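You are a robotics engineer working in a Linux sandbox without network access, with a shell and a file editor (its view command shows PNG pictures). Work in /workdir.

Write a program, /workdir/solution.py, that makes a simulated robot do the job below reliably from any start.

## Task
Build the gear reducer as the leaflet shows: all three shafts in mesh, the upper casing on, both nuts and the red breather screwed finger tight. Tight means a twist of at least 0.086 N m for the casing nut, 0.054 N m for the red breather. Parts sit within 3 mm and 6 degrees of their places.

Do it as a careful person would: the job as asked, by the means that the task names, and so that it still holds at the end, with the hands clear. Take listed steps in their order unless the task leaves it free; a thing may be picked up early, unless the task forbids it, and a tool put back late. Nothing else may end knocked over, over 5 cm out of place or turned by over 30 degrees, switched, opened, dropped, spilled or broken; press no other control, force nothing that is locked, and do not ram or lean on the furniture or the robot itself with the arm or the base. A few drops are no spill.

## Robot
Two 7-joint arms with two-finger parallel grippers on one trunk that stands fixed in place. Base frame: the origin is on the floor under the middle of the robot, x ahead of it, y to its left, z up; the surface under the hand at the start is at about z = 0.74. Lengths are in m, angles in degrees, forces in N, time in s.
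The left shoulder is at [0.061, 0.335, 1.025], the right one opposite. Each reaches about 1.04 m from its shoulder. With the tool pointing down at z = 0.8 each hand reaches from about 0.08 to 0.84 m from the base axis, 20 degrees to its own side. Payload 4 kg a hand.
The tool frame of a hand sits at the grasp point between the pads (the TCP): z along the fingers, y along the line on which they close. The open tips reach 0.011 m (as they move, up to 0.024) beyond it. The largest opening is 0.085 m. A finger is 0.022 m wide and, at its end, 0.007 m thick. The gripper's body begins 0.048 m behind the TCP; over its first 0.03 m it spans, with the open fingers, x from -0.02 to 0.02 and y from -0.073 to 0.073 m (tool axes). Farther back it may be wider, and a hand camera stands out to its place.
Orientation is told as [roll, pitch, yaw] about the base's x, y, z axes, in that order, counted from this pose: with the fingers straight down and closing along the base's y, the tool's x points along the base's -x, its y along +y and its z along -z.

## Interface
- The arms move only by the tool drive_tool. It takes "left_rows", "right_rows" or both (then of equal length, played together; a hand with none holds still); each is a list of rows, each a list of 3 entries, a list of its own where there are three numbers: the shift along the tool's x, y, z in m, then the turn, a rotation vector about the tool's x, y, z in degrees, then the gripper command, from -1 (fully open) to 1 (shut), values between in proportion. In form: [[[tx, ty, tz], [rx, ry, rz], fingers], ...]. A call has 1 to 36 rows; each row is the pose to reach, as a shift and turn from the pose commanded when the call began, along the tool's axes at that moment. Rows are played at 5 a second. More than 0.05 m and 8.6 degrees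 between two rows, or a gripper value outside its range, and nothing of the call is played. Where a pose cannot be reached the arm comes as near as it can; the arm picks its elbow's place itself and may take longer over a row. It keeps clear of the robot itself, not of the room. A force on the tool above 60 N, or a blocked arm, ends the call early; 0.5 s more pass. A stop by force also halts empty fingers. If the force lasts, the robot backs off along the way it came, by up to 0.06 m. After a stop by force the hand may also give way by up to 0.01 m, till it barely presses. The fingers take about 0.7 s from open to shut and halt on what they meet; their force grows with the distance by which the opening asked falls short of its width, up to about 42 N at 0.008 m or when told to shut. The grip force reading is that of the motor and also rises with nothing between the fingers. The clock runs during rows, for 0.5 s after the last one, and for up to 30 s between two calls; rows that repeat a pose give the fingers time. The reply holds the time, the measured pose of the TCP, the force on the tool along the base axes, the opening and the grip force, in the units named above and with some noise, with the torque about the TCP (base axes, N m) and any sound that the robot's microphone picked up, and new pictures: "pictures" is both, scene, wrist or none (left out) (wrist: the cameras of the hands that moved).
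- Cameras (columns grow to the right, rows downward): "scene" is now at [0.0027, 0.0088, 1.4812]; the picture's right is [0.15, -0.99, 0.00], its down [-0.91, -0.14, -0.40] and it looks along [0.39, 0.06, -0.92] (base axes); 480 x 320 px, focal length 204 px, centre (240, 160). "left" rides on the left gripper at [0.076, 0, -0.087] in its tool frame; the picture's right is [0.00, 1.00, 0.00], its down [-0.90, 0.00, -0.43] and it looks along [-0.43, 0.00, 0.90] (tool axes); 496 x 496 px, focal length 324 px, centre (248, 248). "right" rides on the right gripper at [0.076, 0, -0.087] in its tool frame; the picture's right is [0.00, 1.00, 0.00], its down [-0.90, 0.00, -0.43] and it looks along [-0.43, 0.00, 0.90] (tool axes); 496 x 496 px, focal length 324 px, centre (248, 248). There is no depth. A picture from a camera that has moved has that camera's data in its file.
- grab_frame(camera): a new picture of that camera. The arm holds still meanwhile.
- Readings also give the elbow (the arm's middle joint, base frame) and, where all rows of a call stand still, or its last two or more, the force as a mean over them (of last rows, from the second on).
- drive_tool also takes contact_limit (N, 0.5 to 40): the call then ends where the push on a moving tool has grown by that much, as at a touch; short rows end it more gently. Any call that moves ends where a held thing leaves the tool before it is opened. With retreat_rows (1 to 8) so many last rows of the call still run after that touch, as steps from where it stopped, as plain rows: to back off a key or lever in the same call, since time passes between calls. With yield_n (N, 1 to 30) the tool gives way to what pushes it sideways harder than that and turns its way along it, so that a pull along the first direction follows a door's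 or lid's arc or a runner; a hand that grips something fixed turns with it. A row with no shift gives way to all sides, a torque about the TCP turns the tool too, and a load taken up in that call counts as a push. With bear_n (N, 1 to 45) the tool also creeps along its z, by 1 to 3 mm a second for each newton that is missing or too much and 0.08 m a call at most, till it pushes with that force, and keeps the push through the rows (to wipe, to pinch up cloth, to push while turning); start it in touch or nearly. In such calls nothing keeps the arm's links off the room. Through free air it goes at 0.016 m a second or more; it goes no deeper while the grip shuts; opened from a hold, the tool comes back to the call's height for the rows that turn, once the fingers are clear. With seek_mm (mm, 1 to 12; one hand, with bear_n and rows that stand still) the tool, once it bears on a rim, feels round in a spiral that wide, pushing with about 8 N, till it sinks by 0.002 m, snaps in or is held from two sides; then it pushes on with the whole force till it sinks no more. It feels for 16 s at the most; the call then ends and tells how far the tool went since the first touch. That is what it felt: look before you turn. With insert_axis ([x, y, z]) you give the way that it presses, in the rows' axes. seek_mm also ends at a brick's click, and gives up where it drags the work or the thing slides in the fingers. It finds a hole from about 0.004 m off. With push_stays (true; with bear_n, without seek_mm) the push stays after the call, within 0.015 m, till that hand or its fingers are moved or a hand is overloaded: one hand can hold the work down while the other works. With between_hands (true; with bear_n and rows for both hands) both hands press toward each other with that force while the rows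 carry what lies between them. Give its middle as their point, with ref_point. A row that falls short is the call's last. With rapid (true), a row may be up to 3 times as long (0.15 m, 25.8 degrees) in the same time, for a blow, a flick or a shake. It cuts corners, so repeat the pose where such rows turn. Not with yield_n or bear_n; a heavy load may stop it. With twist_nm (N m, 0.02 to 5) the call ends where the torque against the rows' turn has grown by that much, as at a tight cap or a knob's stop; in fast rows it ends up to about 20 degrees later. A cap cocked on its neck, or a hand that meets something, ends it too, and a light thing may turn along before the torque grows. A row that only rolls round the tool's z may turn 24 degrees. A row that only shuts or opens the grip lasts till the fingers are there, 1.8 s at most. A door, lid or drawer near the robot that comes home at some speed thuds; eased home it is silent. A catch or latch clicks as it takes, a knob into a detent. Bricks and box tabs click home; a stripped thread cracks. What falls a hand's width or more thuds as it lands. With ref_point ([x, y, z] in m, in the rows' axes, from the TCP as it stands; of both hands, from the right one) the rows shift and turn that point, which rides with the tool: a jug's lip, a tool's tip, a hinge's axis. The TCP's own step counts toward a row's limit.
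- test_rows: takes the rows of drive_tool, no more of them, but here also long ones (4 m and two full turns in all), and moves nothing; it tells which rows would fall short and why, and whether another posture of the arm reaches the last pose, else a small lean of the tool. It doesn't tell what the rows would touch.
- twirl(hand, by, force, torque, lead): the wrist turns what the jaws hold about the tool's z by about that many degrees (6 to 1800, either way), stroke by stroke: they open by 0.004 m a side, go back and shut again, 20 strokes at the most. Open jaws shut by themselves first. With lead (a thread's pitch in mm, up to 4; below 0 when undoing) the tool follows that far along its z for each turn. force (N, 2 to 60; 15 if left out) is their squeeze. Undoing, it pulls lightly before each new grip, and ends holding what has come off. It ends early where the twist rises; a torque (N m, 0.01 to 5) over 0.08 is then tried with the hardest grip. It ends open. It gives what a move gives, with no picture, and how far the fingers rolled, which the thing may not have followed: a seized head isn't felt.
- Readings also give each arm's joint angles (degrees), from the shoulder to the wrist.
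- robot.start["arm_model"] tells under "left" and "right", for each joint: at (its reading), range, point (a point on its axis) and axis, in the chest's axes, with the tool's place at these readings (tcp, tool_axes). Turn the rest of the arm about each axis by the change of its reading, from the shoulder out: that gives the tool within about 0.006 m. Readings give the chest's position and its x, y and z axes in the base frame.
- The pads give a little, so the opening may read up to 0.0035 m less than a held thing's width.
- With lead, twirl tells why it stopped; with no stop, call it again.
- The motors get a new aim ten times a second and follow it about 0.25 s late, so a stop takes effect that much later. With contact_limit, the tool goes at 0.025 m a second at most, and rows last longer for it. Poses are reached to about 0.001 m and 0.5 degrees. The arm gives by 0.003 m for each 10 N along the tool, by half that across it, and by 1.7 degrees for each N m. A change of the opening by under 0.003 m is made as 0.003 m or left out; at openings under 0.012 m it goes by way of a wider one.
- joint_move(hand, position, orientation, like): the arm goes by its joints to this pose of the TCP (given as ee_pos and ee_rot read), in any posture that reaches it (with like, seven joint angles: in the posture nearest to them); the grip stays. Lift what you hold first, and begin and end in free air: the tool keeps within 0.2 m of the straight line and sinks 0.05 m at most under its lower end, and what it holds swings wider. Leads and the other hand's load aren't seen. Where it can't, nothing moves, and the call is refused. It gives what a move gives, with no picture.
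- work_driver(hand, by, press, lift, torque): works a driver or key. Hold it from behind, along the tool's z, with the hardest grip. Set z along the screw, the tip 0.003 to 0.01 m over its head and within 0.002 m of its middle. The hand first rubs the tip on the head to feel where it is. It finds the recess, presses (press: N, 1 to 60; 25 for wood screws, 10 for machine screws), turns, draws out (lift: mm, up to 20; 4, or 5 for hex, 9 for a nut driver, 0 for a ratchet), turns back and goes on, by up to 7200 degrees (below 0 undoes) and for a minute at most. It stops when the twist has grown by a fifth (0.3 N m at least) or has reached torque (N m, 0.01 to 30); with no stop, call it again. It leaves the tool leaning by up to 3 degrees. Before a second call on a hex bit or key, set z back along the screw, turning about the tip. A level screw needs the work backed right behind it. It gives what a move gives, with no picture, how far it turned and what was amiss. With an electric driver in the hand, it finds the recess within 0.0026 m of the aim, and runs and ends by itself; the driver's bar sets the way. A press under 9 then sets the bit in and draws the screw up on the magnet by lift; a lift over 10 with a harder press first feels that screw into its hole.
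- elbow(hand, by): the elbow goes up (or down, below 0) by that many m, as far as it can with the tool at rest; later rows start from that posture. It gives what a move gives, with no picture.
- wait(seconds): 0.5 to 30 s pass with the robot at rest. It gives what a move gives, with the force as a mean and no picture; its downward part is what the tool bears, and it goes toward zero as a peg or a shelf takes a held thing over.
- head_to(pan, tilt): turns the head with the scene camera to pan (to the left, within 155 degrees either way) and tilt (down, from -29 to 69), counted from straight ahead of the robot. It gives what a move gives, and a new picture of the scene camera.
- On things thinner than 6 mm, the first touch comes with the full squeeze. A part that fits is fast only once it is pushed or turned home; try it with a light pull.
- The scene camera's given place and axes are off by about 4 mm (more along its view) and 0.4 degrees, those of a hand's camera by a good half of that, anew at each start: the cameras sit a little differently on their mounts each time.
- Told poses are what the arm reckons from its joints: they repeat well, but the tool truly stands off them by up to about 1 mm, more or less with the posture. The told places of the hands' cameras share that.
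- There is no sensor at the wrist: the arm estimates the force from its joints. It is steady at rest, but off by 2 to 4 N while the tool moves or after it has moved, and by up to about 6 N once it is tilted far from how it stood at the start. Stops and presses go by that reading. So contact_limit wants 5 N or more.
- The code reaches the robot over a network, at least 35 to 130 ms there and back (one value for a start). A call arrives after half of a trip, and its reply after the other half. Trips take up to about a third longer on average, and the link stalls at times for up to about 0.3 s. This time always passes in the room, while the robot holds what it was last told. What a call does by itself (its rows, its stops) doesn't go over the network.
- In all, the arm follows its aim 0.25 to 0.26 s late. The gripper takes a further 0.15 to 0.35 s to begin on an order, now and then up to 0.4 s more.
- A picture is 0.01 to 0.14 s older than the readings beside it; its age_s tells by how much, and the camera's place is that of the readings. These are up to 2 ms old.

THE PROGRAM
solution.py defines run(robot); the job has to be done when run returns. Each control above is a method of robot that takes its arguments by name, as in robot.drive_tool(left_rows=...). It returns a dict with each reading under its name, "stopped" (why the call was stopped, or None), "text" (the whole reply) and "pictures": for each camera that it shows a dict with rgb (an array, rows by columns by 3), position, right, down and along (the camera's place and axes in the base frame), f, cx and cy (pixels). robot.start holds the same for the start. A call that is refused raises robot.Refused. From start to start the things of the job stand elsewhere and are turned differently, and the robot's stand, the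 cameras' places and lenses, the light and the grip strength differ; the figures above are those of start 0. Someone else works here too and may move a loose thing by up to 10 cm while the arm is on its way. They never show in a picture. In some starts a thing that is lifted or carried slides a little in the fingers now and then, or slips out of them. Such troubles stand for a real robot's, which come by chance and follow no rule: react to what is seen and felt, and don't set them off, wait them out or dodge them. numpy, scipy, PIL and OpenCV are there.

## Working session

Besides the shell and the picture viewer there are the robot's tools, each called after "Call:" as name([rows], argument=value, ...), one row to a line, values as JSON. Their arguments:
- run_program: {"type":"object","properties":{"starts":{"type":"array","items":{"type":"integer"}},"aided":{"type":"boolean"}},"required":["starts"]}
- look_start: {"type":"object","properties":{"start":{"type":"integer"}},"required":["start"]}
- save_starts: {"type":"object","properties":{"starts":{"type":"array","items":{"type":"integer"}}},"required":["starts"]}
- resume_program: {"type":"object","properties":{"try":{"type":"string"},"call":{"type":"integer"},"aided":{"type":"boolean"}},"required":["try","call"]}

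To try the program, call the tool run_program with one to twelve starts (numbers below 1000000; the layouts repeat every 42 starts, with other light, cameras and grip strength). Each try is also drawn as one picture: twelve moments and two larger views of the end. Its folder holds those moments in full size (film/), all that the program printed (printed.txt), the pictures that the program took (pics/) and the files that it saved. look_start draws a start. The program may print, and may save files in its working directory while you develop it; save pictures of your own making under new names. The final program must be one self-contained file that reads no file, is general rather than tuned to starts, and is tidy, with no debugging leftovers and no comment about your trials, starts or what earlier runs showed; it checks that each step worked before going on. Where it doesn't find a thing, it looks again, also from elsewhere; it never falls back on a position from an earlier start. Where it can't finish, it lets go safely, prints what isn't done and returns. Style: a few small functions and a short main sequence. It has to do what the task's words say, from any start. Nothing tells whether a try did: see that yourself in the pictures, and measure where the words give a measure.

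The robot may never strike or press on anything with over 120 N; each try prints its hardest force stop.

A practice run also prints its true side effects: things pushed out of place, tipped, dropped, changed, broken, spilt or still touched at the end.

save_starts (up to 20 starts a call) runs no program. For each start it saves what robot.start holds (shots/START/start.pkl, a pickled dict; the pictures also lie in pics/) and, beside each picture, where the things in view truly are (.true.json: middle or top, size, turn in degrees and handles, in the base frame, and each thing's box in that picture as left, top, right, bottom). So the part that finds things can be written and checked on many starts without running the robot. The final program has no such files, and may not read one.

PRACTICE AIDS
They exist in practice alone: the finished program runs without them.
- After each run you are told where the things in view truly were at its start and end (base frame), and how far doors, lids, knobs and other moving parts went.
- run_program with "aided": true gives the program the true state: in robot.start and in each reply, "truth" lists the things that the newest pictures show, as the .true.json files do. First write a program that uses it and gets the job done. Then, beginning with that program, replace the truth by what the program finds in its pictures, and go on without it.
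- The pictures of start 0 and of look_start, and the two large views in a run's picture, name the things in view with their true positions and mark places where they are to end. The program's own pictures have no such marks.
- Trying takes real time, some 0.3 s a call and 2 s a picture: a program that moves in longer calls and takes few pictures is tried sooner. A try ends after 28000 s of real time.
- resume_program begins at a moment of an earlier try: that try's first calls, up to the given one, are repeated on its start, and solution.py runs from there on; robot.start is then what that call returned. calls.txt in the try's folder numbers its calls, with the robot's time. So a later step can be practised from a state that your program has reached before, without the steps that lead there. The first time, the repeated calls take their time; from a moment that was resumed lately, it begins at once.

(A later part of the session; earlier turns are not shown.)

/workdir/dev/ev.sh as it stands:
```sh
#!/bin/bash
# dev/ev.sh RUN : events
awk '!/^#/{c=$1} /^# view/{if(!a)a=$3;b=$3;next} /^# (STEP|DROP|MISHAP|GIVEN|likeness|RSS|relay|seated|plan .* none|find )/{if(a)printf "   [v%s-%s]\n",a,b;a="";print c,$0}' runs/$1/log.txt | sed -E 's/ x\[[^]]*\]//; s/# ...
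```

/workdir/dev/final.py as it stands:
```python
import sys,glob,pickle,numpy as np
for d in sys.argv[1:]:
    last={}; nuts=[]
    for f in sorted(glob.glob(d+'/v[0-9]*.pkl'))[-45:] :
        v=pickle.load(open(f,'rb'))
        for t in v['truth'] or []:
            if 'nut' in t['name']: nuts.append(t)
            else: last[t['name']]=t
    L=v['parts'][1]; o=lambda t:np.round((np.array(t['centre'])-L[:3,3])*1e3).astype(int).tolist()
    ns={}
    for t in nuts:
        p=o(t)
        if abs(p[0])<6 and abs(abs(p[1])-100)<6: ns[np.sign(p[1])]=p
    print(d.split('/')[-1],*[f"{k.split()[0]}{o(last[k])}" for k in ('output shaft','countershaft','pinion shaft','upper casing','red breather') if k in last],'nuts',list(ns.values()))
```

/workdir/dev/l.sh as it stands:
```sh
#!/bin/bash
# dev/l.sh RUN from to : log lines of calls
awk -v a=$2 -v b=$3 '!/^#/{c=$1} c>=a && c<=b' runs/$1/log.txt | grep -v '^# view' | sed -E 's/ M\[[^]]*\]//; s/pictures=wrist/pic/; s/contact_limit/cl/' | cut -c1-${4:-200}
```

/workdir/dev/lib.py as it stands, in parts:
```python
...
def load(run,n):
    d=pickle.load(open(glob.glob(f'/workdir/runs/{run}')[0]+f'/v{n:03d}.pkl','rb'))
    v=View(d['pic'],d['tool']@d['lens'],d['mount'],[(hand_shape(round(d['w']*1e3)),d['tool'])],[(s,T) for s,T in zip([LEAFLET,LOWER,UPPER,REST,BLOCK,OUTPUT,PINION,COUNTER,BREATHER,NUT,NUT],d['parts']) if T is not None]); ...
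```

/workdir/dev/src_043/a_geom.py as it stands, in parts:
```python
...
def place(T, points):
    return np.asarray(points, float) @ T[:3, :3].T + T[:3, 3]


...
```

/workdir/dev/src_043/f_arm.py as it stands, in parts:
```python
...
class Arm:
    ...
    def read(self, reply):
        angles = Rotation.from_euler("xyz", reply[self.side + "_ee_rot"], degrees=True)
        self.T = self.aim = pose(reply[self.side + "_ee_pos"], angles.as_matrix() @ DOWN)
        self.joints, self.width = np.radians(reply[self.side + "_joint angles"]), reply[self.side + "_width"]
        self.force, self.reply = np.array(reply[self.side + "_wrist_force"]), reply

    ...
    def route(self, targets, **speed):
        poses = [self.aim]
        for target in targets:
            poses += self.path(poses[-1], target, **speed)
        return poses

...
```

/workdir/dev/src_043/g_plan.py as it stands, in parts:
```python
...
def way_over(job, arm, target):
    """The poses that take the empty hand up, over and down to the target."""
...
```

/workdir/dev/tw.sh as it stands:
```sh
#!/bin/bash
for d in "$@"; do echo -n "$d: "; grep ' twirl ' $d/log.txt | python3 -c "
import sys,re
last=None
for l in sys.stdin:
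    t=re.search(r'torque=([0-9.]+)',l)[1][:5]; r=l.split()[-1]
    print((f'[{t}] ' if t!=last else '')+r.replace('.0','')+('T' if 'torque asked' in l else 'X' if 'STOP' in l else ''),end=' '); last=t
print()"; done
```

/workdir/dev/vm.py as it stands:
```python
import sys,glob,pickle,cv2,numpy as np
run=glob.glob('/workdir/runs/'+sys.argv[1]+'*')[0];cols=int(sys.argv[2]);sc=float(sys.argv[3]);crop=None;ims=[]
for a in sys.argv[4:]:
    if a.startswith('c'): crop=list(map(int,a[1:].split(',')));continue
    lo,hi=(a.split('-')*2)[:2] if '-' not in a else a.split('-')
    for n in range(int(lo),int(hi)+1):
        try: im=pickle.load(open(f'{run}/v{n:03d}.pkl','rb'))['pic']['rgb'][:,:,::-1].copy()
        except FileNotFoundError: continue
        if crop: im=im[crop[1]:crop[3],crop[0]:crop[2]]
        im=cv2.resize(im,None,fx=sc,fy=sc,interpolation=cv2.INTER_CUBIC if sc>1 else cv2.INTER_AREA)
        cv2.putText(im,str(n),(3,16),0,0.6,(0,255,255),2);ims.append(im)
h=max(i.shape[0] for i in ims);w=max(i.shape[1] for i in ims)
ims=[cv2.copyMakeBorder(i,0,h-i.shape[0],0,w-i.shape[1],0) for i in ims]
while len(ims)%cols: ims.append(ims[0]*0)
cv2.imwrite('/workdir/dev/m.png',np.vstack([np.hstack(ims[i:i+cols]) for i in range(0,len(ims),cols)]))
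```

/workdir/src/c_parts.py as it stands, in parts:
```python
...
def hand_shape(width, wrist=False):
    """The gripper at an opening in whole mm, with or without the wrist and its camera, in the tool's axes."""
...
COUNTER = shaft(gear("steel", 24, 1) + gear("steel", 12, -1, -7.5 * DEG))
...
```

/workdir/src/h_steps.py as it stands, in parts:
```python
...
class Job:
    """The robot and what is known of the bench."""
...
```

```bash
cd /workdir; dev/l.sh 047_start158 120 150 210; python3 - <<'E'
import pickle,glob
prev=None
for f in sorted(glob.glob('/workdir/runs/047_start158/v*.pkl'))[:70]:
    d=pickle.load(open(f,'rb'))
    for t in d['truth'] or []:
        if t['name']=='countershaft':
            print(f[-8:],t['centre'],t['yaw'],t['tilt'])
E
```

```text
120 217.2 l D 24 p[579.6 93.6 874.6] r[14.3 26.4 120.2] F[-2.0 0.1 -2.5] w85.3 g0.0 q[-15.0 50.0 -43.0 86.0 4.0 45.0 47.0]   
121 219.0 l D 6 p[580.5 99.7 876.8] r[-0.4 34.9 90.0] F[-1.3 0.5 -1.4] w85.3 g0.0 q[-23.0 56.0 -55.0 87.0 12.0 44.0 70.0]   
122 219.8 l D 1 pic p[580.6 99.7 876.9] r[-0.4 34.9 90.1] F[-1.2 0.7 -1.4] w85.3 g0.2 q[-23.0 56.0 -55.0 87.0 12.0 44.0 70.0]   
124 221.9 l D 7 p[580.5 52.0 888.3] r[0.0 4.9 90.1] F[0.2 2.8 -2.5] w85.3 g0.0 q[9.0 49.0 -35.0 70.0 23.0 66.0 48.0]   
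125 222.8 l D 1 pic p[580.5 52.2 888.5] r[0.0 4.9 90.1] F[0.1 2.8 -2.4] w85.3 g0.0 q[9.0 49.0 -35.0 70.0 23.0 66.0 48.0]   
# settle output shaft v[36, 37] [580.9, 55.1, 794.0] z[-1.0, -0.004, 0.011] x[-0.012, 0.369, -0.929] moved [0.3, 0.6, -0.5] s[0.62, 0.57]
# true_up LOWER v[36, 37] [580.3, 91.9, 793.9] z[-0.0, 0.0, 1.0] x[0.001, -1.0, 0.0] moved [0.2, 0.4, -0.1] [-0.0, -0.0, 0.1] s[0.66, 0.65]
# settle output shaft v[36, 37] [580.9, 55.0, 794.0] z[-1.0, -0.004, 0.011] x[-0.011, 0.116, -0.993] moved [0.0, -0.0, 0.0] s[0.62, 0.57]
# seated [-0.1, 0.1, -0.6] z[0.003, 0.011, 1.0] x[-0.116, -0.993, 0.011]
# DONE 2 call 125 cpu 3
# STEP 3 countershaft
127 226.0 l D 10 p[417.6 203.9 855.3] r[0.0 35.1 90.2] F[-1.2 -0.6 -3.3] w85.3 g0.1 q[-48.0 48.0 -61.0 120.0 11.0 30.0 79.0]   
128 226.8 l D 1 pic p[417.8 203.9 855.3] r[0.0 35.0 90.2] F[-1.0 -0.7 -3.2] w85.3 g0.0 q[-48.0 48.0 -61.0 120.0 11.0 30.0 79.0]   heard: thud
130 228.9 l D 7 p[417.9 156.4 867.4] r[-0.2 5.0 89.9] F[-1.6 -0.4 -2.7] w85.3 g0.0 q[-5.0 30.0 -38.0 112.0 20.0 42.0 46.0]   
131 229.8 l D 1 pic p[417.8 156.5 867.2] r[-0.2 5.0 89.9] F[-1.8 -0.5 -2.8] w85.3 g0.0 q[-5.0 30.0 -38.0 112.0 20.0 42.0 46.0]   
# settle countershaft v[38, 39] [418.2, 158.3, 772.3] z[0.9, -0.436, -0.0] x[0.149, 0.308, -0.94] moved [0.1, -0.2, 0.0] s[0.02, 0.02]
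# settle countershaft v[38, 39] [418.3, 158.4, 771.5] z[0.896, -0.444, 0.019] x[0.259, 0.487, -0.834] moved [0.2, -0.1, -1.5] s[0.02, 0.02]
# MISHAP the countershaft is not where it was
# ENDED 3 call 131 cpu 1
# STEP 4 countershaft
132 231.8 l wait seconds=0.5 p[417.8 156.5 867.2] r[-0.2 5.0 89.9] F[-1.6 -0.3 -2.7] w85.3 g0.1 q[-5.0 30.0 -38.0 112.0 20.0 42.0 46.0]   
133 236.1 l D 18 p[351.1 620.6 980.6] r[0.1 0.0 90.0] F[-1.5 -0.3 0.6] w85.3 g0.0 q[-73.0 22.0 -39.0 97.0 15.0 66.0 120.0]   
134 237.2 r wait seconds=0.5 p[350.0 -620.2 979.3] r[0.1 0.3 -90.0] F[0.1 -0.9 1.7] w85.3 g0.0 q[-47.0 18.0 -2.0 98.0 1.0 64.0 135.0]   
136 242.0 l D 20 p[380.9 61.1 929.3] r[0.1 25.1 44.9] F[-1.1 3.3 -3.5] w85.3 g0.1 q[-11.0 40.0 -56.0 97.0 8.0 61.0 93.0]   
137 242.8 l D 1 pic p[380.8 61.3 929.2] r[0.1 25.2 44.9] F[-1.0 3.3 -3.5] w85.3 g0.2 q[-11.0 40.0 -56.0 97.0 8.0 61.0 93.0]   
139 245.4 l D 9 p[560.5 61.3 928.5] r[0.1 25.2 44.9] F[-1.6 1.0 -1.0] w85.3 g0.0 q[-2.0 57.0 -48.0 56.0 15.0 85.0 101.0]   
140 246.2 l D 1 pic p[560.4 61.3 928.8] r[0.1 25.1 44.9] F[-1.5 1.1 -0.8] w85.3 g0.0 q[-2.0 57.0 -48.0 56.0 15.0 85.0 101.0]   
142 249.4 l D 12 p[719.5 70.2 928.8] r[-0.1 25.1 89.9] F[0.3 1.7 -3.5] w85.3 g0.1 q[1.0 63.0 -38.0 37.0 10.0 78.0 70.0]   
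143 250.2 l D 1 pic p[719.3 70.2 929.0] r[-0.1 25.1 89.9] F[0.3 1.6 -3.6] w85.3 g0.1 q[1.0 63.0 -38.0 37.0 10.0 78.0 70.0]   
145 252.8 l D 9 p[719.9 279.9 929.2] r[-0.1 25.1 89.9] F[-0.5 0.6 -1.6] w85.3 g0.1 q[-18.0 62.0 -41.0 40.0 10.0 84.0 86.0]   
146 253.6 l D 1 pic p[719.9 279.7 929.2] r[-0.1 25.1 89.9] F[-0.5 0.6 -1.6] w85.3 g0.1 q[-18.0 62.0 -41.0 40.0 10.0 84.0 86.0]   
148 256.8 l D 12 p[560.8 270.4 929.8] r[0.4 24.9 45.2] F[1.0 0.0 -0.2] w85.3 g0.1 q[-24.0 54.0 -49.0 64.0 17.0 89.0 117.0]   
149 257.6 l D 1 pic p[560.9 270.4 929.8] r[0.4 24.9 45.2] F[1.0 0.0 -0.3] w85.3 g0.0 q[-24.0 54.0 -49.0 64.0 17.0 89.0 117.0]   
v001.pkl [0.418, 0.158, 0.772] -114.0 0
v002.pkl [0.418, 0.158, 0.772] -114.0 0
v003.pkl [0.418, 0.158, 0.772] -114.0 0
v004.pkl [0.418, 0.158, 0.772] -114.0 0
v005.pkl [0.418, 0.158, 0.772] -114.0 0
v006.pkl [0.418, 0.158, 0.772] -114.0 0
v007.pkl [0.418, 0.158, 0.772] -114.0 0
v008.pkl [0.418, 0.158, 0.772] -114.0 0
v009.pkl [0.418, 0.158, 0.772] -114.0 0
v010.pkl [0.418, 0.158, 0.772] -114.0 0
v011.pkl [0.418, 0.158, 0.772] -114.0 0
v012.pkl [0.418, 0.158, 0.772] -114.0 0
v013.pkl [0.418, 0.158, 0.772] -114.0 0
v014.pkl [0.418, 0.158, 0.772] -114.0 0
v015.pkl [0.418, 0.158, 0.772] -114.0 0
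v016.pkl [0.418, 0.158, 0.772] -114.0 0
v017.pkl [0.418, 0.158, 0.772] -114.0 0
v018.pkl [0.418, 0.158, 0.772] -114.0 0
v019.pkl [0.418, 0.158, 0.772] -114.0 0
v020.pkl [0.418, 0.158, 0.772] -114.0 0
v021.pkl [0.418, 0.158, 0.772] -114.0 0
v022.pkl [0.418, 0.158, 0.772] -114.0 0
v023.pkl [0.418, 0.158, 0.772] -114.0 0
v024.pkl [0.418, 0.158, 0.772] -114.0 0
v025.pkl [0.418, 0.158, 0.772] -114.0 0
v026.pkl [0.418, 0.158, 0.772] -114.0 0
v027.pkl [0.418, 0.158, 0.772] -114.0 0
v028.pkl [0.418, 0.158, 0.772] -114.0 0
v029.pkl [0.418, 0.158, 0.772] -114.0 0
v030.pkl [0.418, 0.158, 0.772] -114.0 0
v031.pkl [0.418, 0.158, 0.772] -114.0 0
v032.pkl [0.418, 0.158, 0.772] -114.0 0
v033.pkl [0.418, 0.158, 0.772] -114.0 0
v034.pkl [0.418, 0.158, 0.772] -114.0 0
v035.pkl [0.418, 0.158, 0.772] -114.0 0
v036.pkl [0.418, 0.158, 0.772] -114.0 0
v037.pkl [0.418, 0.158, 0.772] -114.0 0
v038.pkl [0.157, -0.311, 0.039] 178.0 119
v039.pkl [-0.096, -0.572, 0.026] 27.0 39
v040.pkl [-0.112, -0.64, 0.026] 138.0 34
v041.pkl [-0.112, -0.64, 0.026] 138.0 34
v042.pkl [-0.112, -0.64, 0.026] 138.0 34
v043.pkl [-0.112, -0.64, 0.026] 138.0 34
v044.pkl [-0.112, -0.64, 0.026] 138.0 34
v045.pkl [-0.112, -0.64, 0.026] 138.0 34
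v046.pkl [-0.112, -0.64, 0.026] 138.0 34
v047.pkl [-0.112, -0.64, 0.026] 138.0 34
v048.pkl [-0.112, -0.64, 0.026] 138.0 34
v049.pkl [-0.112, -0.64, 0.026] 138.0 34
v050.pkl [-0.112, -0.64, 0.026] 138.0 34
v051.pkl [-0.112, -0.64, 0.026] 138.0 34
v052.pkl [-0.112, -0.64, 0.026] 138.0 34
v053.pkl [-0.112, -0.64, 0.026] 138.0 34
v054.pkl [-0.112, -0.64, 0.026] 138.0 34
v055.pkl [-0.112, -0.64, 0.026] 138.0 34
v056.pkl [-0.112, -0.64, 0.026] 138.0 34
v057.pkl [-0.112, -0.64, 0.026] 138.0 34
v058.pkl [-0.112, -0.64, 0.026] 138.0 34
v059.pkl [-0.112, -0.64, 0.026] 138.0 34
v060.pkl [-0.112, -0.64, 0.026] 138.0 34
v061.pkl [-0.112, -0.64, 0.026] 138.0 34
v062.pkl [-0.112, -0.64, 0.026] 138.0 34
v063.pkl [-0.112, -0.64, 0.026] 138.0 34
v064.pkl [-0.112, -0.64, 0.026] 138.0 34
v065.pkl [-0.112, -0.64, 0.026] 138.0 34
v066.pkl [-0.112, -0.64, 0.026] 138.0 34
v067.pkl [-0.112, -0.64, 0.026] 138.0 34
v068.pkl [-0.112, -0.64, 0.026] 138.0 34
v069.pkl [-0.112, -0.64, 0.026] 138.0 34
v070.pkl [-0.112, -0.64, 0.026] 138.0 34
```

View /workdir/runs/047_start158/film.png

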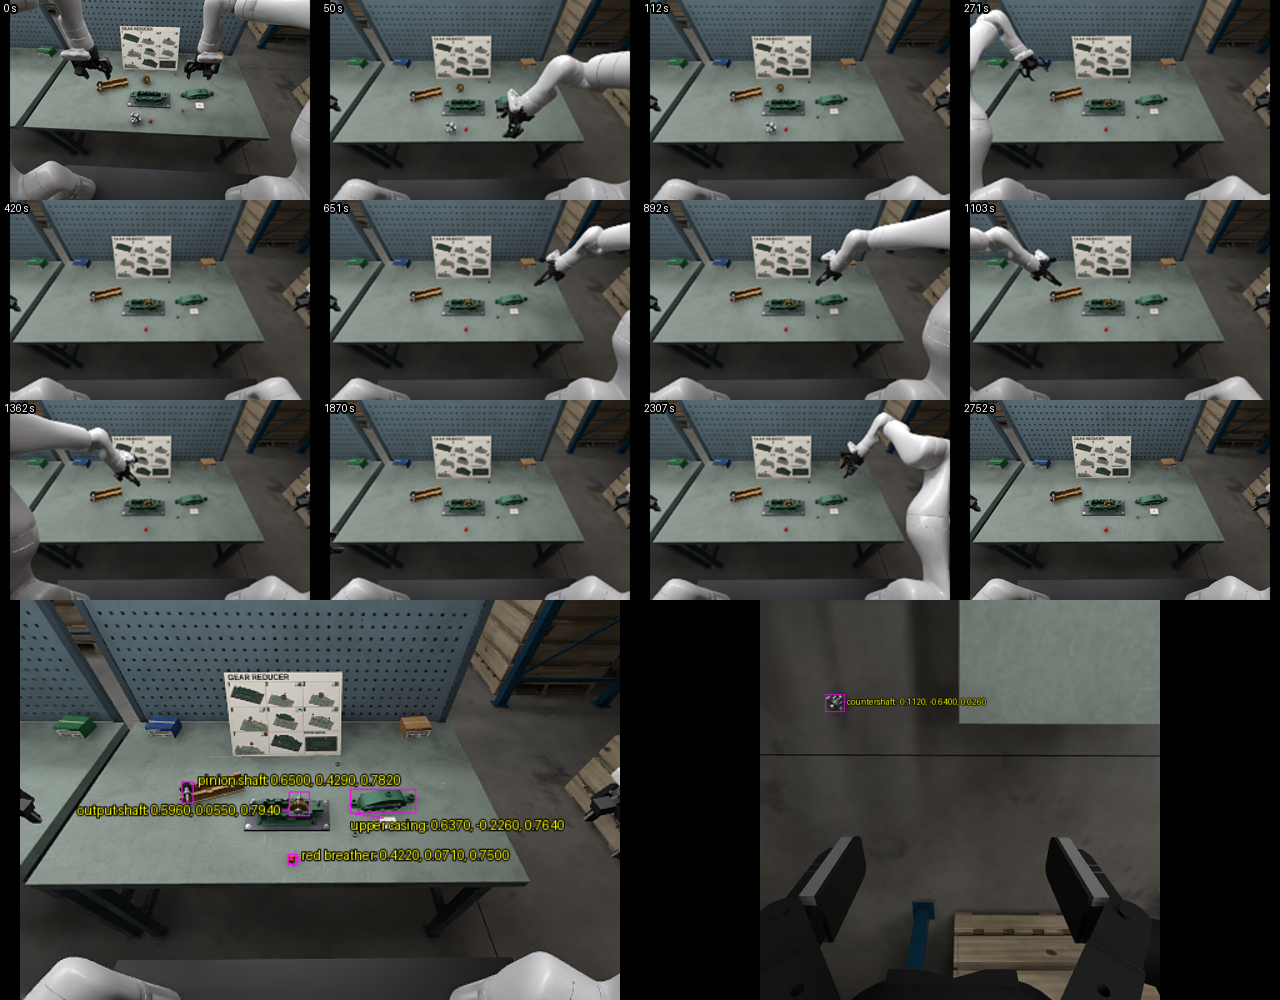

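```bash
cd /workdir && cat > dev/t52.py <<'E'
exec(open('/workdir/dev/lib.py').read())
def note(*a): pass
run='047_start158'
st=pickle.load(open(f'/workdir/runs/{run}/state2.pkl','rb'))
class R: start=st['start']
job=Job(R)
for p,(T,f) in zip([job.leaflet,job.lower,*job.loose],st['parts']): p.T,p.fitted=T,f
a,b=load(run,37),load(run,38)
arm=job.arms[0]; arm.T=arm.aim=a.d['tool']; arm.joints=np.radians([9,49,-35,70,23,66,48]); arm.width=0.085
poses=arm.route(way_over(job,arm,b.d['tool']))
for T in poses:
    P=place(T,hand_shape(85,True).points); C=place(job.counter.T,COUNTER.points)
    print((T[:3,3]*1e3).round(), 'lowest',round(P[:,2].min()*1e3),'to shaft',round(cKDTree(C).query(P)[0].min()*1e3))
E
python3 dev/t52.py; python3 dev/vm.py 047_start158 4 0.6 36-39; grep -h "is not where it was" runs/04[0-7]*/printed.txt | sort | uniq -c
```

```text
[580.  52. 888.] lowest 877 to shaft 150
[580.  52. 888.] lowest 877 to shaft 150
[557.  74. 884.] lowest 872 to shaft 121
[534.  96. 879.] lowest 866 to shaft 94
[511. 117. 874.] lowest 861 to shaft 69
[488. 139. 870.] lowest 856 to shaft 52
[464. 161. 865.] lowest 851 to shaft 46
[441. 182. 860.] lowest 846 to shaft 53
[418. 204. 855.] lowest 842 to shaft 59
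[418. 204. 855.] lowest 842 to shaft 59
      2 the casing nut is not where it was
      5 the countershaft is not where it was
      2 the red breather is not where it was
      2 the upper casing is not where it was
```

View /workdir/dev/m.png

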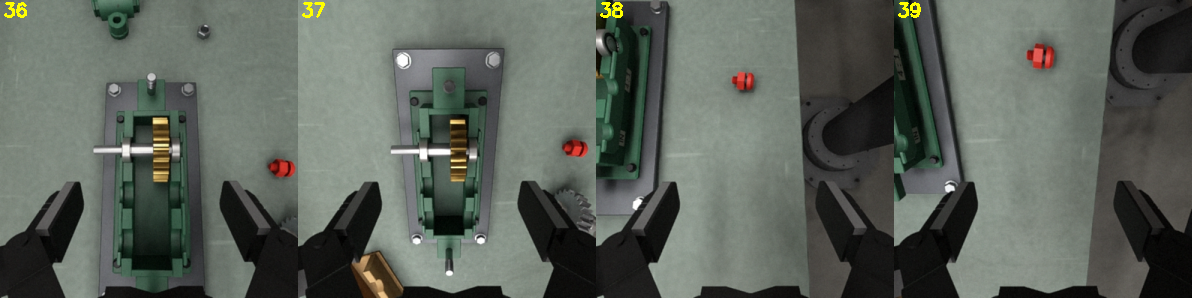

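Call:
run_program(starts=[170,171,172,173,174,175], aided=true)

```text
start 170: the program ran to its end; ended at 1734 s after 739 calls; force stops 0; side effects: none; picture: runs/048_start170/film.png
truly, at the start (base frame, m): output shaft middle [0.277, 0.034, 0.762], turned 15.0 degrees; countershaft middle [0.634, 0.23, 0.772], turned 151.0 degrees; pinion shaft middle [0.324, 0.311, 0.782], turned -71.0 degrees; upper casing middle [0.515, -0.398, 0.764], turned -106.0 degrees; casing nut middle [0.565, -0.213, 0.745], turned 37.0 degrees; casing nut middle [0.431, -0.23, 0.745], turned -63.0 degrees; red breather middle [0.251, -0.083, 0.75], turned -177.0 degrees; shaft rest middle [0.362, 0.242, 0.758], turned -71.0 degrees; plug block middle [0.395, -0.38, 0.746], turned -90.0 degrees; leaflet middle [0.748, -0.165, 0.873], turned -78.0 degrees
truly, at the end (base frame, m): output shaft middle [0.445, -0.095, 0.794], turned -90.0 degrees; pinion shaft middle [0.416, -0.005, 0.794], turned -90.0 degrees; upper casing middle [0.43, -0.058, 0.818], turned -90.0 degrees; casing nut middle [0.43, 0.042, 0.821], turned 98.0 degrees; red breather middle [0.43, -0.072, 0.848], turned -129.0 degrees; plug block middle [0.396, -0.38, 0.746], turned -90.0 degrees; shaft rest middle [0.362, 0.242, 0.758], turned -71.0 degrees
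the right arm: stopped in row 29 (right hand): the held thing left the tool
the left arm: stopped in row 28 (left hand): the held thing left the tool
the right arm: stopped in row 15 (right hand): the held thing left the tool
the right arm: stopped in row 8 (right hand): the held thing left the tool
The gear reducer is built.

start 171: the program ran to its end; ended at 1251 s after 445 calls; force stops 0; side effects: none; picture: runs/048_start171/film.png
truly, at the start (base frame, m): output shaft middle [0.595, 0.126, 0.762], turned -80.0 degrees; countershaft middle [0.291, 0.148, 0.772], turned 77.0 degrees; pinion shaft middle [0.408, 0.299, 0.782], turned -82.0 degrees; upper casing middle [0.282, -0.085, 0.764], turned -96.0 degrees; casing nut middle [0.485, -0.375, 0.745], turned 68.0 degrees; casing nut middle [0.272, -0.368, 0.745], turned 92.0 degrees; red breather middle [0.537, -0.07, 0.75], turned -92.0 degrees; shaft rest middle [0.433, 0.224, 0.758], turned -82.0 degrees; plug block middle [0.395, -0.38, 0.746], turned -90.0 degrees; leaflet middle [0.818, -0.039, 0.873], turned -92.0 degrees
truly, at the end (base frame, m): output shaft middle [0.445, -0.095, 0.794], turned -90.0 degrees; pinion shaft middle [0.416, -0.005, 0.794], turned -90.0 degrees; upper casing middle [0.43, -0.058, 0.818], turned -90.0 degrees; red breather middle [0.43, -0.072, 0.848], turned -114.0 degrees; plug block middle [0.395, -0.38, 0.746], turned -90.0 degrees
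The gear reducer is built.

start 172: the program ran to its end; ended at 1214 s after 451 calls; force stops 0; side effects: none; picture: runs/048_start172/film.png
truly, at the start (base frame, m): output shaft middle [0.279, -0.153, 0.762], turned 49.0 degrees; countershaft middle [0.601, 0.091, 0.772], turned 58.0 degrees; pinion shaft middle [0.399, 0.294, 0.782], turned -104.0 degrees; upper casing middle [0.549, -0.153, 0.764], turned 70.0 degrees; casing nut middle [0.334, -0.004, 0.745], turned 131.0 degrees; casing nut middle [0.404, -0.237, 0.745], turned 83.0 degrees; red breather middle [0.481, -0.378, 0.75], turned 78.0 degrees; plug block middle [0.395, -0.38, 0.746], turned -90.0 degrees; shaft rest middle [0.393, 0.215, 0.758], turned -104.0 degrees; leaflet middle [0.802, -0.168, 0.873], turned -82.0 degrees
truly, at the end (base frame, m): output shaft middle [0.446, -0.095, 0.794], turned -90.0 degrees; pinion shaft middle [0.417, -0.005, 0.794], turned -90.0 degrees; upper casing middle [0.43, -0.058, 0.818], turned -90.0 degrees; casing nut middle [0.43, 0.042, 0.821], turned -93.0 degrees; casing nut middle [0.43, -0.158, 0.821], turned -145.0 degrees; red breather middle [0.43, -0.072, 0.848], turned 173.0 degrees; plug block middle [0.395, -0.38, 0.746], turned -90.0 degrees
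The gear reducer is built.

start 173: the program ran to its end; ended at 1725 s after 705 calls; force stops 0; side effects: none; picture: runs/048_start173/film.png
truly, at the start (base frame, m): output shaft middle [0.368, 0.117, 0.762], turned 112.0 degrees; countershaft middle [0.391, -0.035, 0.772], turned -165.0 degrees; pinion shaft middle [0.663, 0.188, 0.782], turned -100.0 degrees; upper casing middle [0.673, -0.274, 0.764], turned 70.0 degrees; casing nut middle [0.338, -0.318, 0.745], turned -66.0 degrees; casing nut middle [0.378, -0.512, 0.745], turned 19.0 degrees; red breather middle [0.559, -0.307, 0.75], turned -135.0 degrees; plug block middle [0.495, -0.43, 0.746], turned -90.0 degrees; shaft rest middle [0.663, 0.109, 0.758], turned -100.0 degrees
truly, at the end (base frame, m): upper casing middle [0.53, -0.109, 0.818], turned -90.0 degrees; red breather middle [0.53, -0.123, 0.848], turned -133.0 degrees; plug block middle [0.495, -0.43, 0.746], turned -90.0 degrees
the left arm: stopped in row 7 (left hand): the held thing left the tool
the right arm: stopped in row 10 (right hand): the held thing left the tool
the right arm: stopped in row 22 (right hand): the held thing left the tool
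The gear reducer is built.

start 174: the program ran to its end; ended at 1915 s after 853 calls; force stops 0; side effects: none; picture: runs/048_start174/film.png
truly, at the start (base frame, m): output shaft middle [0.667, 0.137, 0.762], turned 30.0 degrees; countershaft middle [0.425, 0.14, 0.772], turned 154.0 degrees; pinion shaft middle [0.608, 0.462, 0.782], turned -56.0 degrees; upper casing middle [0.747, -0.238, 0.764], turned -131.0 degrees; casing nut middle [0.431, -0.248, 0.745], turned 65.0 degrees; casing nut middle [0.705, -0.084, 0.745], turned -139.0 degrees; red breather middle [0.638, -0.082, 0.75], turned -160.0 degrees; shaft rest middle [0.663, 0.406, 0.758], turned -56.0 degrees; plug block middle [0.545, -0.23, 0.746], turned -90.0 degrees
truly, at the end (base frame, m): upper casing middle [0.58, 0.092, 0.818], turned -90.0 degrees; red breather middle [0.58, 0.078, 0.848], turned -66.0 degrees; shaft rest middle [0.663, 0.406, 0.758], turned -56.0 degrees
the countershaft has shifted in the fingers
the countershaft is not where it was
the left arm: stopped in row 12 (left hand): the held thing left the tool
the left arm: stopped in row 8 (left hand): the held thing left the tool
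the left arm: stopped in row 3 (left hand): the held thing left the tool
the right arm: stopped in row 5 (right hand): the held thing left the tool
The gear reducer is built.

start 175: the program ran to its end; ended at 1159 s after 406 calls; force stops 0; side effects: none; picture: runs/048_start175/film.png
truly, at the start (base frame, m): output shaft middle [0.616, 0.028, 0.762], turned 102.0 degrees; countershaft middle [0.62, 0.153, 0.772], turned -61.0 degrees; pinion shaft middle [0.38, 0.437, 0.782], turned -90.0 degrees; upper casing middle [0.601, -0.238, 0.764], turned -111.0 degrees; casing nut middle [0.329, 0.067, 0.745], turned 159.0 degrees; casing nut middle [0.346, -0.076, 0.745], turned 161.0 degrees; red breather middle [0.361, -0.189, 0.75], turned -94.0 degrees; plug block middle [0.445, -0.28, 0.746], turned -90.0 degrees; shaft rest middle [0.393, 0.359, 0.758], turned -90.0 degrees
truly, at the end (base frame, m): upper casing middle [0.48, 0.042, 0.818], turned -90.0 degrees; red breather middle [0.48, 0.028, 0.848], turned -63.0 degrees; shaft rest middle [0.393, 0.359, 0.758], turned -90.0 degrees; plug block middle [0.449, -0.282, 0.746], turned -90.0 degrees
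The gear reducer is built.
```

```bash
cd /workdir; python3 dev/final.py runs/047_start159 runs/047_start16* runs/048_*; dev/tw.sh runs/047_start159 runs/047_start16* runs/048_*
```

```text
047_start159 output[16, -37, 0] countershaft[0, 8, 0] pinion[-14, 53, 0] upper[0, 0, 24] red[0, -14, 54] nuts [[0, -100, 27], [0, 100, 27]]
047_start160 output[16, -37, 0] countershaft[0, 8, 0] pinion[-13, 53, 0] upper[0, 0, 24] red[0, -14, 54] nuts [[0, -100, 27], [0, 100, 27]]
047_start161 output[16, -37, 0] countershaft[0, 8, 0] pinion[-14, 53, 0] upper[0, 0, 24] red[0, -14, 54] nuts [[0, -100, 27], [0, 100, 27]]
047_start168 output[16, -37, 0] countershaft[0, 8, 0] pinion[-14, 53, 0] upper[0, 0, 24] red[0, -14, 54] nuts [[0, -100, 27], [0, 100, 27]]
047_start169 output[16, -37, 0] countershaft[1, 8, 0] pinion[-13, 53, 0] upper[1, 0, 24] red[1, -14, 54] nuts [[1, -100, 27], [1, 100, 27]]
048_start170 output[15, -37, 0] countershaft[1, 8, 0] pinion[-14, 53, 0] upper[0, 0, 24] red[0, -14, 54] nuts [[0, -100, 27], [0, 100, 27]]
048_start171 output[15, -37, 1] countershaft[1, 8, 1] pinion[-14, 53, 1] upper[0, 0, 25] red[0, -14, 55] nuts [[0, -100, 28], [0, 100, 28]]
048_start172 output[16, -37, 0] countershaft[0, 8, 0] pinion[-13, 53, 0] upper[0, 0, 24] red[0, -14, 54] nuts [[0, -100, 27], [0, 100, 27]]
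048_start173 output[16, -36, 0] countershaft[0, 9, 0] pinion[-14, 54, 0] upper[0, 0, 24] red[0, -14, 54] nuts [[0, -99, 27], [0, 101, 27]]
048_start174 output[16, -37, 0] countershaft[0, 8, 0] pinion[-14, 53, 0] upper[0, 0, 24] red[0, -14, 54] nuts [[0, 100, 27], [0, -100, 27]]
048_start175 output[15, -37, 0] countershaft[0, 8, 0] pinion[-14, 53, 0] upper[0, 0, 24] red[0, -14, 54] nuts [[0, -100, 27], [0, 100, 27]]
runs/047_start159: [0.22] 540 540 540 188T 2T 540 540 540 185T 2T [0.18] 540 540 195T 0T 
runs/047_start160: [0.22] 540 540 540 189T 1T 540 540 540 185T 2T [0.18] 540 540 205T 2T 
runs/047_start161: [0.22] 540 540 540 179T 1T 540 540 540 175T 2T [0.18] 540 540 210T 0T 
runs/047_start168: [0.22] 540 540 540 169T 2T 540 540 540 184T 2T [0.18] 540 540 195T 2T 
runs/047_start169: [0.22] 540 540 540 185T 2T 540 540 540 174T 2T [0.18] 540 540 210T 0T 
runs/048_start170: [0.22] 540 540 540 189T 2T 540 540 540 184T 2T [0.18] 540 540 205T 2T 
runs/048_start171: [0.161] 540 540 540 179T 2T [0.153] 540 540 540 169T 2T [0.156] 540 540 189T 1T 
runs/048_start172: [0.22] 540 540 540 175T 2T 540 540 540 179T 1T [0.18] 540 540 205T 1T 
runs/048_start173: [0.22] 540 540 540 169T 2T 540 540 540 184T 2T [0.18] 540 540 195T 0T 
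runs/048_start174: [0.162] 540 540 540 175T 2T [0.160] 540 540 540 184T 2T [0.162] 540 540 191T 1T 
runs/048_start175: [0.22] 540 540 540 169T 2T 540 540 540 169T 2T [0.18] 540 540 221T 2T 
```

Call:
run_program(starts=[176,177,178,179,180,181], aided=true)

```text
start 176: the program ran to its end; ended at 1432 s after 539 calls; force stops 0; side effects: none; picture: runs/049_start176/film.png
truly, at the start (base frame, m): output shaft middle [0.592, 0.15, 0.762], turned 102.0 degrees; countershaft middle [0.388, 0.115, 0.772], turned 16.0 degrees; pinion shaft middle [0.575, 0.392, 0.782], turned -95.0 degrees; upper casing middle [0.576, -0.303, 0.764], turned 87.0 degrees; casing nut middle [0.392, 0.039, 0.745], turned 160.0 degrees; casing nut middle [0.36, -0.317, 0.745], turned -119.0 degrees; red breather middle [0.777, -0.203, 0.75], turned 131.0 degrees; shaft rest middle [0.582, 0.313, 0.758], turned -95.0 degrees; plug block middle [0.495, -0.33, 0.746], turned -90.0 degrees
truly, at the end (base frame, m): upper casing middle [0.53, -0.008, 0.818], turned -90.0 degrees; red breather middle [0.53, -0.022, 0.848], turned -74.0 degrees; plug block middle [0.495, -0.331, 0.746], turned -90.0 degrees; shaft rest middle [0.582, 0.313, 0.758], turned -95.0 degrees
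the right arm: it fell short
The gear reducer is built.

start 177: the program ran to its end; ended at 2318 s after 1010 calls; force stops 0; side effects: none; picture: runs/049_start177/film.png
truly, at the start (base frame, m): output shaft middle [0.504, -0.035, 0.762], turned -171.0 degrees; countershaft middle [0.494, 0.132, 0.772], turned -96.0 degrees; pinion shaft middle [0.636, 0.256, 0.782], turned -110.0 degrees; upper casing middle [0.729, -0.436, 0.764], turned 67.0 degrees; casing nut middle [0.708, -0.235, 0.745], turned 26.0 degrees; casing nut middle [0.552, -0.293, 0.745], turned -43.0 degrees; red breather middle [0.581, -0.35, 0.75], turned -69.0 degrees; plug block middle [0.545, -0.43, 0.746], turned -90.0 degrees; shaft rest middle [0.622, 0.178, 0.758], turned -110.0 degrees
truly, at the end (base frame, m): output shaft middle [0.595, -0.145, 0.794], turned -90.0 degrees; countershaft middle [0.58, -0.1, 0.794], turned -90.0 degrees; pinion shaft middle [0.567, -0.055, 0.794], turned -90.0 degrees; upper casing middle [0.58, -0.108, 0.818], turned -90.0 degrees; plug block middle [0.545, -0.43, 0.746], turned -90.0 degrees
the right arm: stopped in row 16 (right hand): the held thing left the tool
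the right arm: stopped in row 12 (right hand): the held thing left the tool
the right arm: stopped in row 5 (right hand): the held thing left the tool
the right arm: stopped in row 10 (right hand): the held thing left the tool
the left arm: stopped in row 15 (left hand): the held thing left the tool
the countershaft has shifted in the fingers
the left arm: stopped in row 6 (left hand): the held thing left the tool
The gear reducer is built.

start 178: the program ran to its end; ended at 1267 s after 472 calls; force stops 0; side effects: none; picture: runs/049_start178/film.png
truly, at the start (base frame, m): output shaft middle [0.574, 0.149, 0.762], turned 46.0 degrees; countershaft middle [0.586, 0.253, 0.772], turned 162.0 degrees; pinion shaft middle [0.442, 0.42, 0.782], turned -103.0 degrees; upper casing middle [0.438, -0.161, 0.764], turned -179.0 degrees; casing nut middle [0.575, 0.081, 0.745], turned 66.0 degrees; casing nut middle [0.39, -0.268, 0.745], turned -32.0 degrees; red breather middle [0.351, -0.372, 0.75], turned 148.0 degrees; shaft rest middle [0.438, 0.34, 0.758], turned -103.0 degrees; plug block middle [0.445, -0.28, 0.746], turned -90.0 degrees; leaflet middle [0.761, 0.048, 0.873], turned -91.0 degrees
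truly, at the end (base frame, m): output shaft middle [0.495, 0.005, 0.794], turned -90.0 degrees; pinion shaft middle [0.467, 0.095, 0.794], turned -90.0 degrees; upper casing middle [0.48, 0.042, 0.818], turned -90.0 degrees; casing nut middle [0.48, 0.142, 0.821], turned -64.0 degrees; shaft rest middle [0.438, 0.34, 0.758], turned -103.0 degrees; plug block middle [0.445, -0.28, 0.746], turned -90.0 degrees
the left arm: stopped in row 25 (left hand): the held thing left the tool
The gear reducer is built.

start 179: the program ran to its end; ended at 1382 s after 499 calls; force stops 0; side effects: none; picture: runs/049_start179/film.png
truly, at the start (base frame, m): output shaft middle [0.401, -0.083, 0.762], turned 153.0 degrees; countershaft middle [0.672, 0.334, 0.772], turned 101.0 degrees; pinion shaft middle [0.528, 0.393, 0.782], turned -80.0 degrees; upper casing middle [0.715, -0.273, 0.764], turned -80.0 degrees; casing nut middle [0.699, -0.009, 0.745], turned 45.0 degrees; casing nut middle [0.381, -0.386, 0.745], turned 25.0 degrees; red breather middle [0.495, -0.204, 0.75], turned 150.0 degrees; plug block middle [0.495, -0.33, 0.746], turned -90.0 degrees; shaft rest middle [0.555, 0.319, 0.758], turned -80.0 degrees
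truly, at the end (base frame, m): upper casing middle [0.53, -0.008, 0.818], turned -90.0 degrees; plug block middle [0.495, -0.33, 0.746], turned -90.0 degrees; shaft rest middle [0.555, 0.319, 0.758], turned -80.0 degrees
the red breather is not where it was
The gear reducer is built.

start 180: the program ran to its end; ended at 1254 s after 443 calls; force stops 0; side effects: none; picture: runs/049_start180/film.png
truly, at the start (base frame, m): output shaft middle [0.745, -0.1, 0.762], turned -130.0 degrees; countershaft middle [0.513, 0.006, 0.772], turned 83.0 degrees; pinion shaft middle [0.581, 0.275, 0.782], turned -127.0 degrees; upper casing middle [0.717, -0.418, 0.764], turned -40.0 degrees; casing nut middle [0.515, -0.434, 0.745], turned 160.0 degrees; casing nut middle [0.69, -0.214, 0.745], turned -123.0 degrees; red breather middle [0.476, -0.131, 0.75], turned 71.0 degrees; plug block middle [0.545, -0.38, 0.746], turned -90.0 degrees; shaft rest middle [0.545, 0.204, 0.758], turned -127.0 degrees
truly, at the end (base frame, m): output shaft middle [0.596, -0.095, 0.794], turned -90.0 degrees; countershaft middle [0.58, -0.05, 0.794], turned -90.0 degrees; pinion shaft middle [0.567, -0.005, 0.794], turned -90.0 degrees; upper casing middle [0.58, -0.058, 0.818], turned -90.0 degrees; red breather middle [0.58, -0.072, 0.848], turned -134.0 degrees; plug block middle [0.544, -0.38, 0.746], turned -90.0 degrees
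The gear reducer is built.

start 181: the program ran to its end; ended at 1647 s after 655 calls; force stops 0; side effects: none; picture: runs/049_start181/film.png
truly, at the start (base frame, m): output shaft middle [0.383, 0.222, 0.762], turned 61.0 degrees; countershaft middle [0.613, 0.181, 0.772], turned 4.0 degrees; pinion shaft middle [0.578, 0.415, 0.782], turned -85.0 degrees; upper casing middle [0.67, -0.243, 0.764], turned -56.0 degrees; casing nut middle [0.682, 0.049, 0.745], turned 53.0 degrees; casing nut middle [0.345, -0.253, 0.745], turned 122.0 degrees; red breather middle [0.413, -0.088, 0.75], turned 16.0 degrees; plug block middle [0.495, -0.28, 0.746], turned -90.0 degrees; shaft rest middle [0.598, 0.338, 0.758], turned -85.0 degrees
truly, at the end (base frame, m): upper casing middle [0.53, 0.042, 0.818], turned -90.0 degrees; red breather middle [0.53, 0.028, 0.848], turned 2.0 degrees; shaft rest middle [0.598, 0.338, 0.758], turned -85.0 degrees; plug block middle [0.495, -0.28, 0.746], turned -90.0 degrees
the right arm: stopped in row 29 (right hand): the held thing left the tool
the red breather is not where it was
the left arm: stopped in row 24 (left hand): the held thing left the tool
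The gear reducer is built.
```

```bash
cd /workdir; python3 dev/final.py runs/049_*; dev/tw.sh runs/049_*
```

```text
049_start176 output[16, -37, 0] countershaft[1, 8, 0] pinion[-13, 53, 0] upper[0, 0, 24] red[0, -14, 54] nuts [[0, 100, 27], [0, -100, 27]]
049_start177 output[15, -38, 0] countershaft[0, 7, 0] pinion[-13, 52, 0] upper[0, -1, 24] red[0, -15, 54] nuts [[0, -101, 27], [0, 99, 27]]
049_start178 output[15, -37, 0] countershaft[0, 8, 0] pinion[-13, 53, 0] upper[0, 0, 24] red[0, -14, 54] nuts [[0, -100, 27], [0, 100, 27]]
049_start179 output[15, -37, 0] countershaft[0, 8, 0] pinion[-14, 53, 0] upper[0, 0, 24] red[0, -14, 54] nuts [[0, 100, 27], [0, -100, 27]]
049_start180 output[16, -37, 0] countershaft[0, 8, 0] pinion[-13, 53, 0] upper[0, 0, 24] red[0, -14, 54] nuts [[0, -100, 27], [0, 100, 27]]
049_start181 output[15, -37, 0] countershaft[0, 8, 0] pinion[-13, 53, 0] upper[0, 0, 24] red[0, -14, 54] nuts [[0, -100, 27], [0, 100, 27]]
runs/049_start176: [0.22] 540 540 540 169T 2T 540 540 540 169T 2T [0.18] 540 540 201T 0T 
runs/049_start177: [0.22] 540 540 540 184T 2T 540 540 540 200T 2T [0.18] 540 540 211T 2T 
runs/049_start178: [0.185] 540 540 540 165T 2T [0.189] 540 540 540 185T 2T [0.18] 540 540 195T 2T 
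runs/049_start179: [0.22] 540 540 540 169T 2T 540 540 540 184T 2T [0.18] 540 540 195T 2T 
runs/049_start180: [0.162] 540 540 540 169T 2T [0.167] 540 540 540 165T 2T [0.162] 540 540 201T 2T 
runs/049_start181: [0.22] 540 540 540 190T 2T 540 540 540 195T 2T [0.18] 540 540 211T 2T 
```

```bash
cd /workdir && dev/ev.sh 049_start176 150 | grep -v "seated\|^   \[v"; n=$(dev/ev.sh 049_start176 | grep "fell short" | head -1 | cut -d' ' -f1); dev/l.sh 049_start176 $((n-12)) $((n+6)) 250; echo; dev/ev.sh 049_start177 130 | grep -v "seated\|^   \[v" | head -40
```

```text
95 STEP 2 output shaft
126 STEP 3 countershaft
157 STEP 4 pinion shaft
188 STEP 5 upper casing
220 STEP 6 casing nut
268 STEP 7 casing nut
320 STEP 8 red breather
333 plan red breather none
351 relay red breather [7.7s]
379 MISHAP the right arm: it fell short
379 STEP 9 red breather
458 likeness red breather [0.52, 0.0, 0.53]
458 find red breather [489.3, -289.7, 750.0] z[0.359, 0.932, 0.058] [26.7s]
539 RSS 436
367 1004.3 r D 3 p[467.6 -241.3 782.7] r[-0.4 -36.9 61.1] F[0.3 0.1 -1.0] w20.0 g34.1 q[-25.0 43.0 -16.0 130.0 -95.0 25.0 -12.0]   
368 1005.1 r D 1 pic p[467.4 -241.2 782.5] r[-0.4 -36.9 61.1] F[0.4 0.0 -1.0] w20.0 g33.4 q[-25.0 43.0 -16.0 130.0 -95.0 25.0 -12.0]   
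# check_load BREATHER v[82] [480.1, -218.8, 763.7] z[-0.488, -0.871, 0.056] x[-0.025, -0.049, -0.998] moved [0.1, 0.4, 0.4] [0.8, -0.0, -0.2] s[0.57]
# test right hand would fall short: row 21, 22, 23, 24, 25, 26, 27, 28, 29, 30, 31, 32 (row 21: joint 5, 7 at its end (1 is at the should
# test right hand would fall short: row 21, 22, 23, 24, 25, 26, 27, 28, 29, 30, 31, 32 (row 21: joint 5, 7 at its end (1 is at the should
# test right hand would fall short: row 21, 22, 23, 24, 25, 26, 27, 28, 29, 30, 31, 32 (row 21: joint 5, 7 at its end (1 is at the should
# test right hand would fall short: row 19, 20, 21, 22, 23, 24, 25, 26, 27 (row 19: joint 5, 7 at its end (1 is at the shoulder); short b
373 1012.5 r D 27 p[479.0 -278.3 800.5] r[17.3 -5.4 -104.6] F[0.2 0.2 -0.3] w20.0 g32.8 q[27.0 32.0 14.0 124.0 -155.0 -13.0 -144.0]   
374 1014.9 r D 26 p[484.2 -291.9 809.9] r[25.3 2.2 -150.6] F[0.0 -0.6 -0.4] w20.0 g33.5 q[49.0 39.0 37.0 120.0 -174.0 -21.0 -176.0]   right hand out of reach approached as far as the arm can: row 9 (row 9: joint 5 7 at its end (1 is at the shoulder);
375 1015.8 r elbow hand=right by=0.2 p[484.2 -291.9 810.0] r[25.3 2.2 -150.6] F[0.0 -0.7 -0.4] w20.0 g33.5 q[49.0 39.0 37.0 120.0 -174.0 -21.0 -176.0]   
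376 1016.8 r D 19 p[483.9 -293.1 811.3] r[25.3 2.2 -151.1] F[0.4 -0.4 -0.7] w20.0 g33.8 q[49.0 39.0 37.0 120.0 -174.0 -22.0 -176.0]   right hand out of reach approached as far as the arm can: row 2 (row 2: joint 5 7 at its end (1 is at the shoulder);
377 1017.7 r elbow hand=right by=0.2 p[484.0 -293.0 811.3] r[25.3 2.2 -151.1] F[0.4 -0.4 -0.7] w20.0 g33.3 q[49.0 39.0 37.0 120.0 -174.0 -22.0 -176.0]   
378 1018.9 r D 20 p[484.3 -293.0 810.1] r[25.1 2.9 -151.3] F[0.9 0.7 -0.7] w20.0 g34.3 q[49.0 39.0 37.0 120.0 -174.0 -20.0 -176.0]   right hand out of reach approached as far as the arm can: row 3 (row 3: joint 5 7 at its end (1 is at the shoulder); 
379 1019.8 r elbow hand=right by=0.2 p[484.3 -293.0 810.1] r[25.1 2.9 -151.3] F[0.9 0.7 -0.7] w20.0 g33.9 q[49.0 39.0 37.0 120.0 -174.0 -20.0 -176.0]   
# carry FAILED the right arm: it fell short
# MISHAP the right arm: it fell short
# ENDED 8 call 379 cpu 12
# STEP 9 red breather
380 1020.8 r wait seconds=0.5 p[484.4 -293.0 810.1] r[25.1 2.9 -151.3] F[0.9 0.8 -0.7] w20.0 g33.5 q[49.0 39.0 37.0 120.0 -174.0 -20.0 -176.0]   
382 1022.6 r D 33 p[485.8 -281.5 824.8] r[24.9 2.4 -150.7] F[-0.4 -0.2 0.2] w20.0 g33.5 q[51.0 37.0 38.0 118.0 -174.0 -24.0 -176.0]   right hand out of reach approached as far as the arm can: row 2 (row 2: joint 5 7 at its end (1 is at the shoulder);
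383 1023.5 r elbow hand=right by=0.2 p[485.8 -281.7 824.9] r[24.8 2.5 -150.7] F[-0.5 -0.2 0.3] w20.0 g33.3 q[50.0 37.0 38.0 118.0 -174.0 -24.0 -176.0]   
384 1024.3 r D 32 p[485.8 -280.4 826.2] r[24.9 2.5 -150.7] F[0.8 -0.4 0.4] w20.0 g33.7 q[51.0 37.0 38.0 118.0 -174.0 -25.0 -176.0]   right hand out of reach approached as far as the arm can: row 1 (row 1: joint 5 7 at its end (1 is at the shoulder); 
385 1025.2 r elbow hand=right by=0.2 p[485.8 -279.5 826.0] r[24.9 2.4 -150.7] F[0.6 -1.0 0.8] w20.0 g33.9 q[51.0 37.0 38.0 118.0 -174.0 -25.0 -176.0]   

96 STEP 2 output shaft
115 MISHAP the right arm: stopped in row 16 (right hand): the held thing left the tool
115 STEP 3 output shaft
176 likeness output shaft [0.37, 0.0, 0.39]
176 find output shaft [732.2, -138.5, 772.7] z[-0.972, 0.236, 0.004] [27.2s]
195 MISHAP the right arm: stopped in row 12 (right hand): the held thing left the tool
195 STEP 4 output shaft
258 likeness output shaft [0.42, 0.42, 0.41]
258 find output shaft [667.8, -140.0, 773.0] z[-1.0, 0.003, -0.011] [22.9s]
277 MISHAP the right arm: stopped in row 5 (right hand): the held thing left the tool
277 STEP 5 output shaft
338 likeness output shaft [0.39, 0.39, 0.39]
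338 find output shaft [666.6, -139.9, 773.4] z[-0.999, 0.001, 0.033] [24.9s]
355 MISHAP the right arm: stopped in row 10 (right hand): the held thing left the tool
355 STEP 6 output shaft
419 likeness output shaft [0.38, 0.38, 0.38]
419 find output shaft [674.7, -141.8, 773.1] z[-1.0, 0.015, 0.003] [26.5s]
450 STEP 7 countershaft
470 MISHAP the left arm: stopped in row 15 (left hand): the held thing left the tool
470 STEP 8 countershaft
540 likeness countershaft [0.0, 0.5, 0.5]
540 find countershaft [580.9, -80.9, 792.6] z[-0.002, 0.008, 1.0] [40.1s]
546 plan countershaft none
562 relay countershaft [7.7s]
581 MISHAP the countershaft has shifted in the fingers
581 STEP 9 countershaft
664 MISHAP the left arm: stopped in row 6 (left hand): the held thing left the tool
664 STEP 10 countershaft
731 likeness countershaft [0.4, 0.0, 0.41]
731 find countershaft [488.8, 98.5, 765.8] z[0.064, -0.839, 0.54] [39.4s]
764 STEP 11 pinion shaft
794 STEP 12 upper casing
826 STEP 13 casing nut
876 STEP 14 casing nut
926 STEP 15 red breather
1010 RSS 466
```

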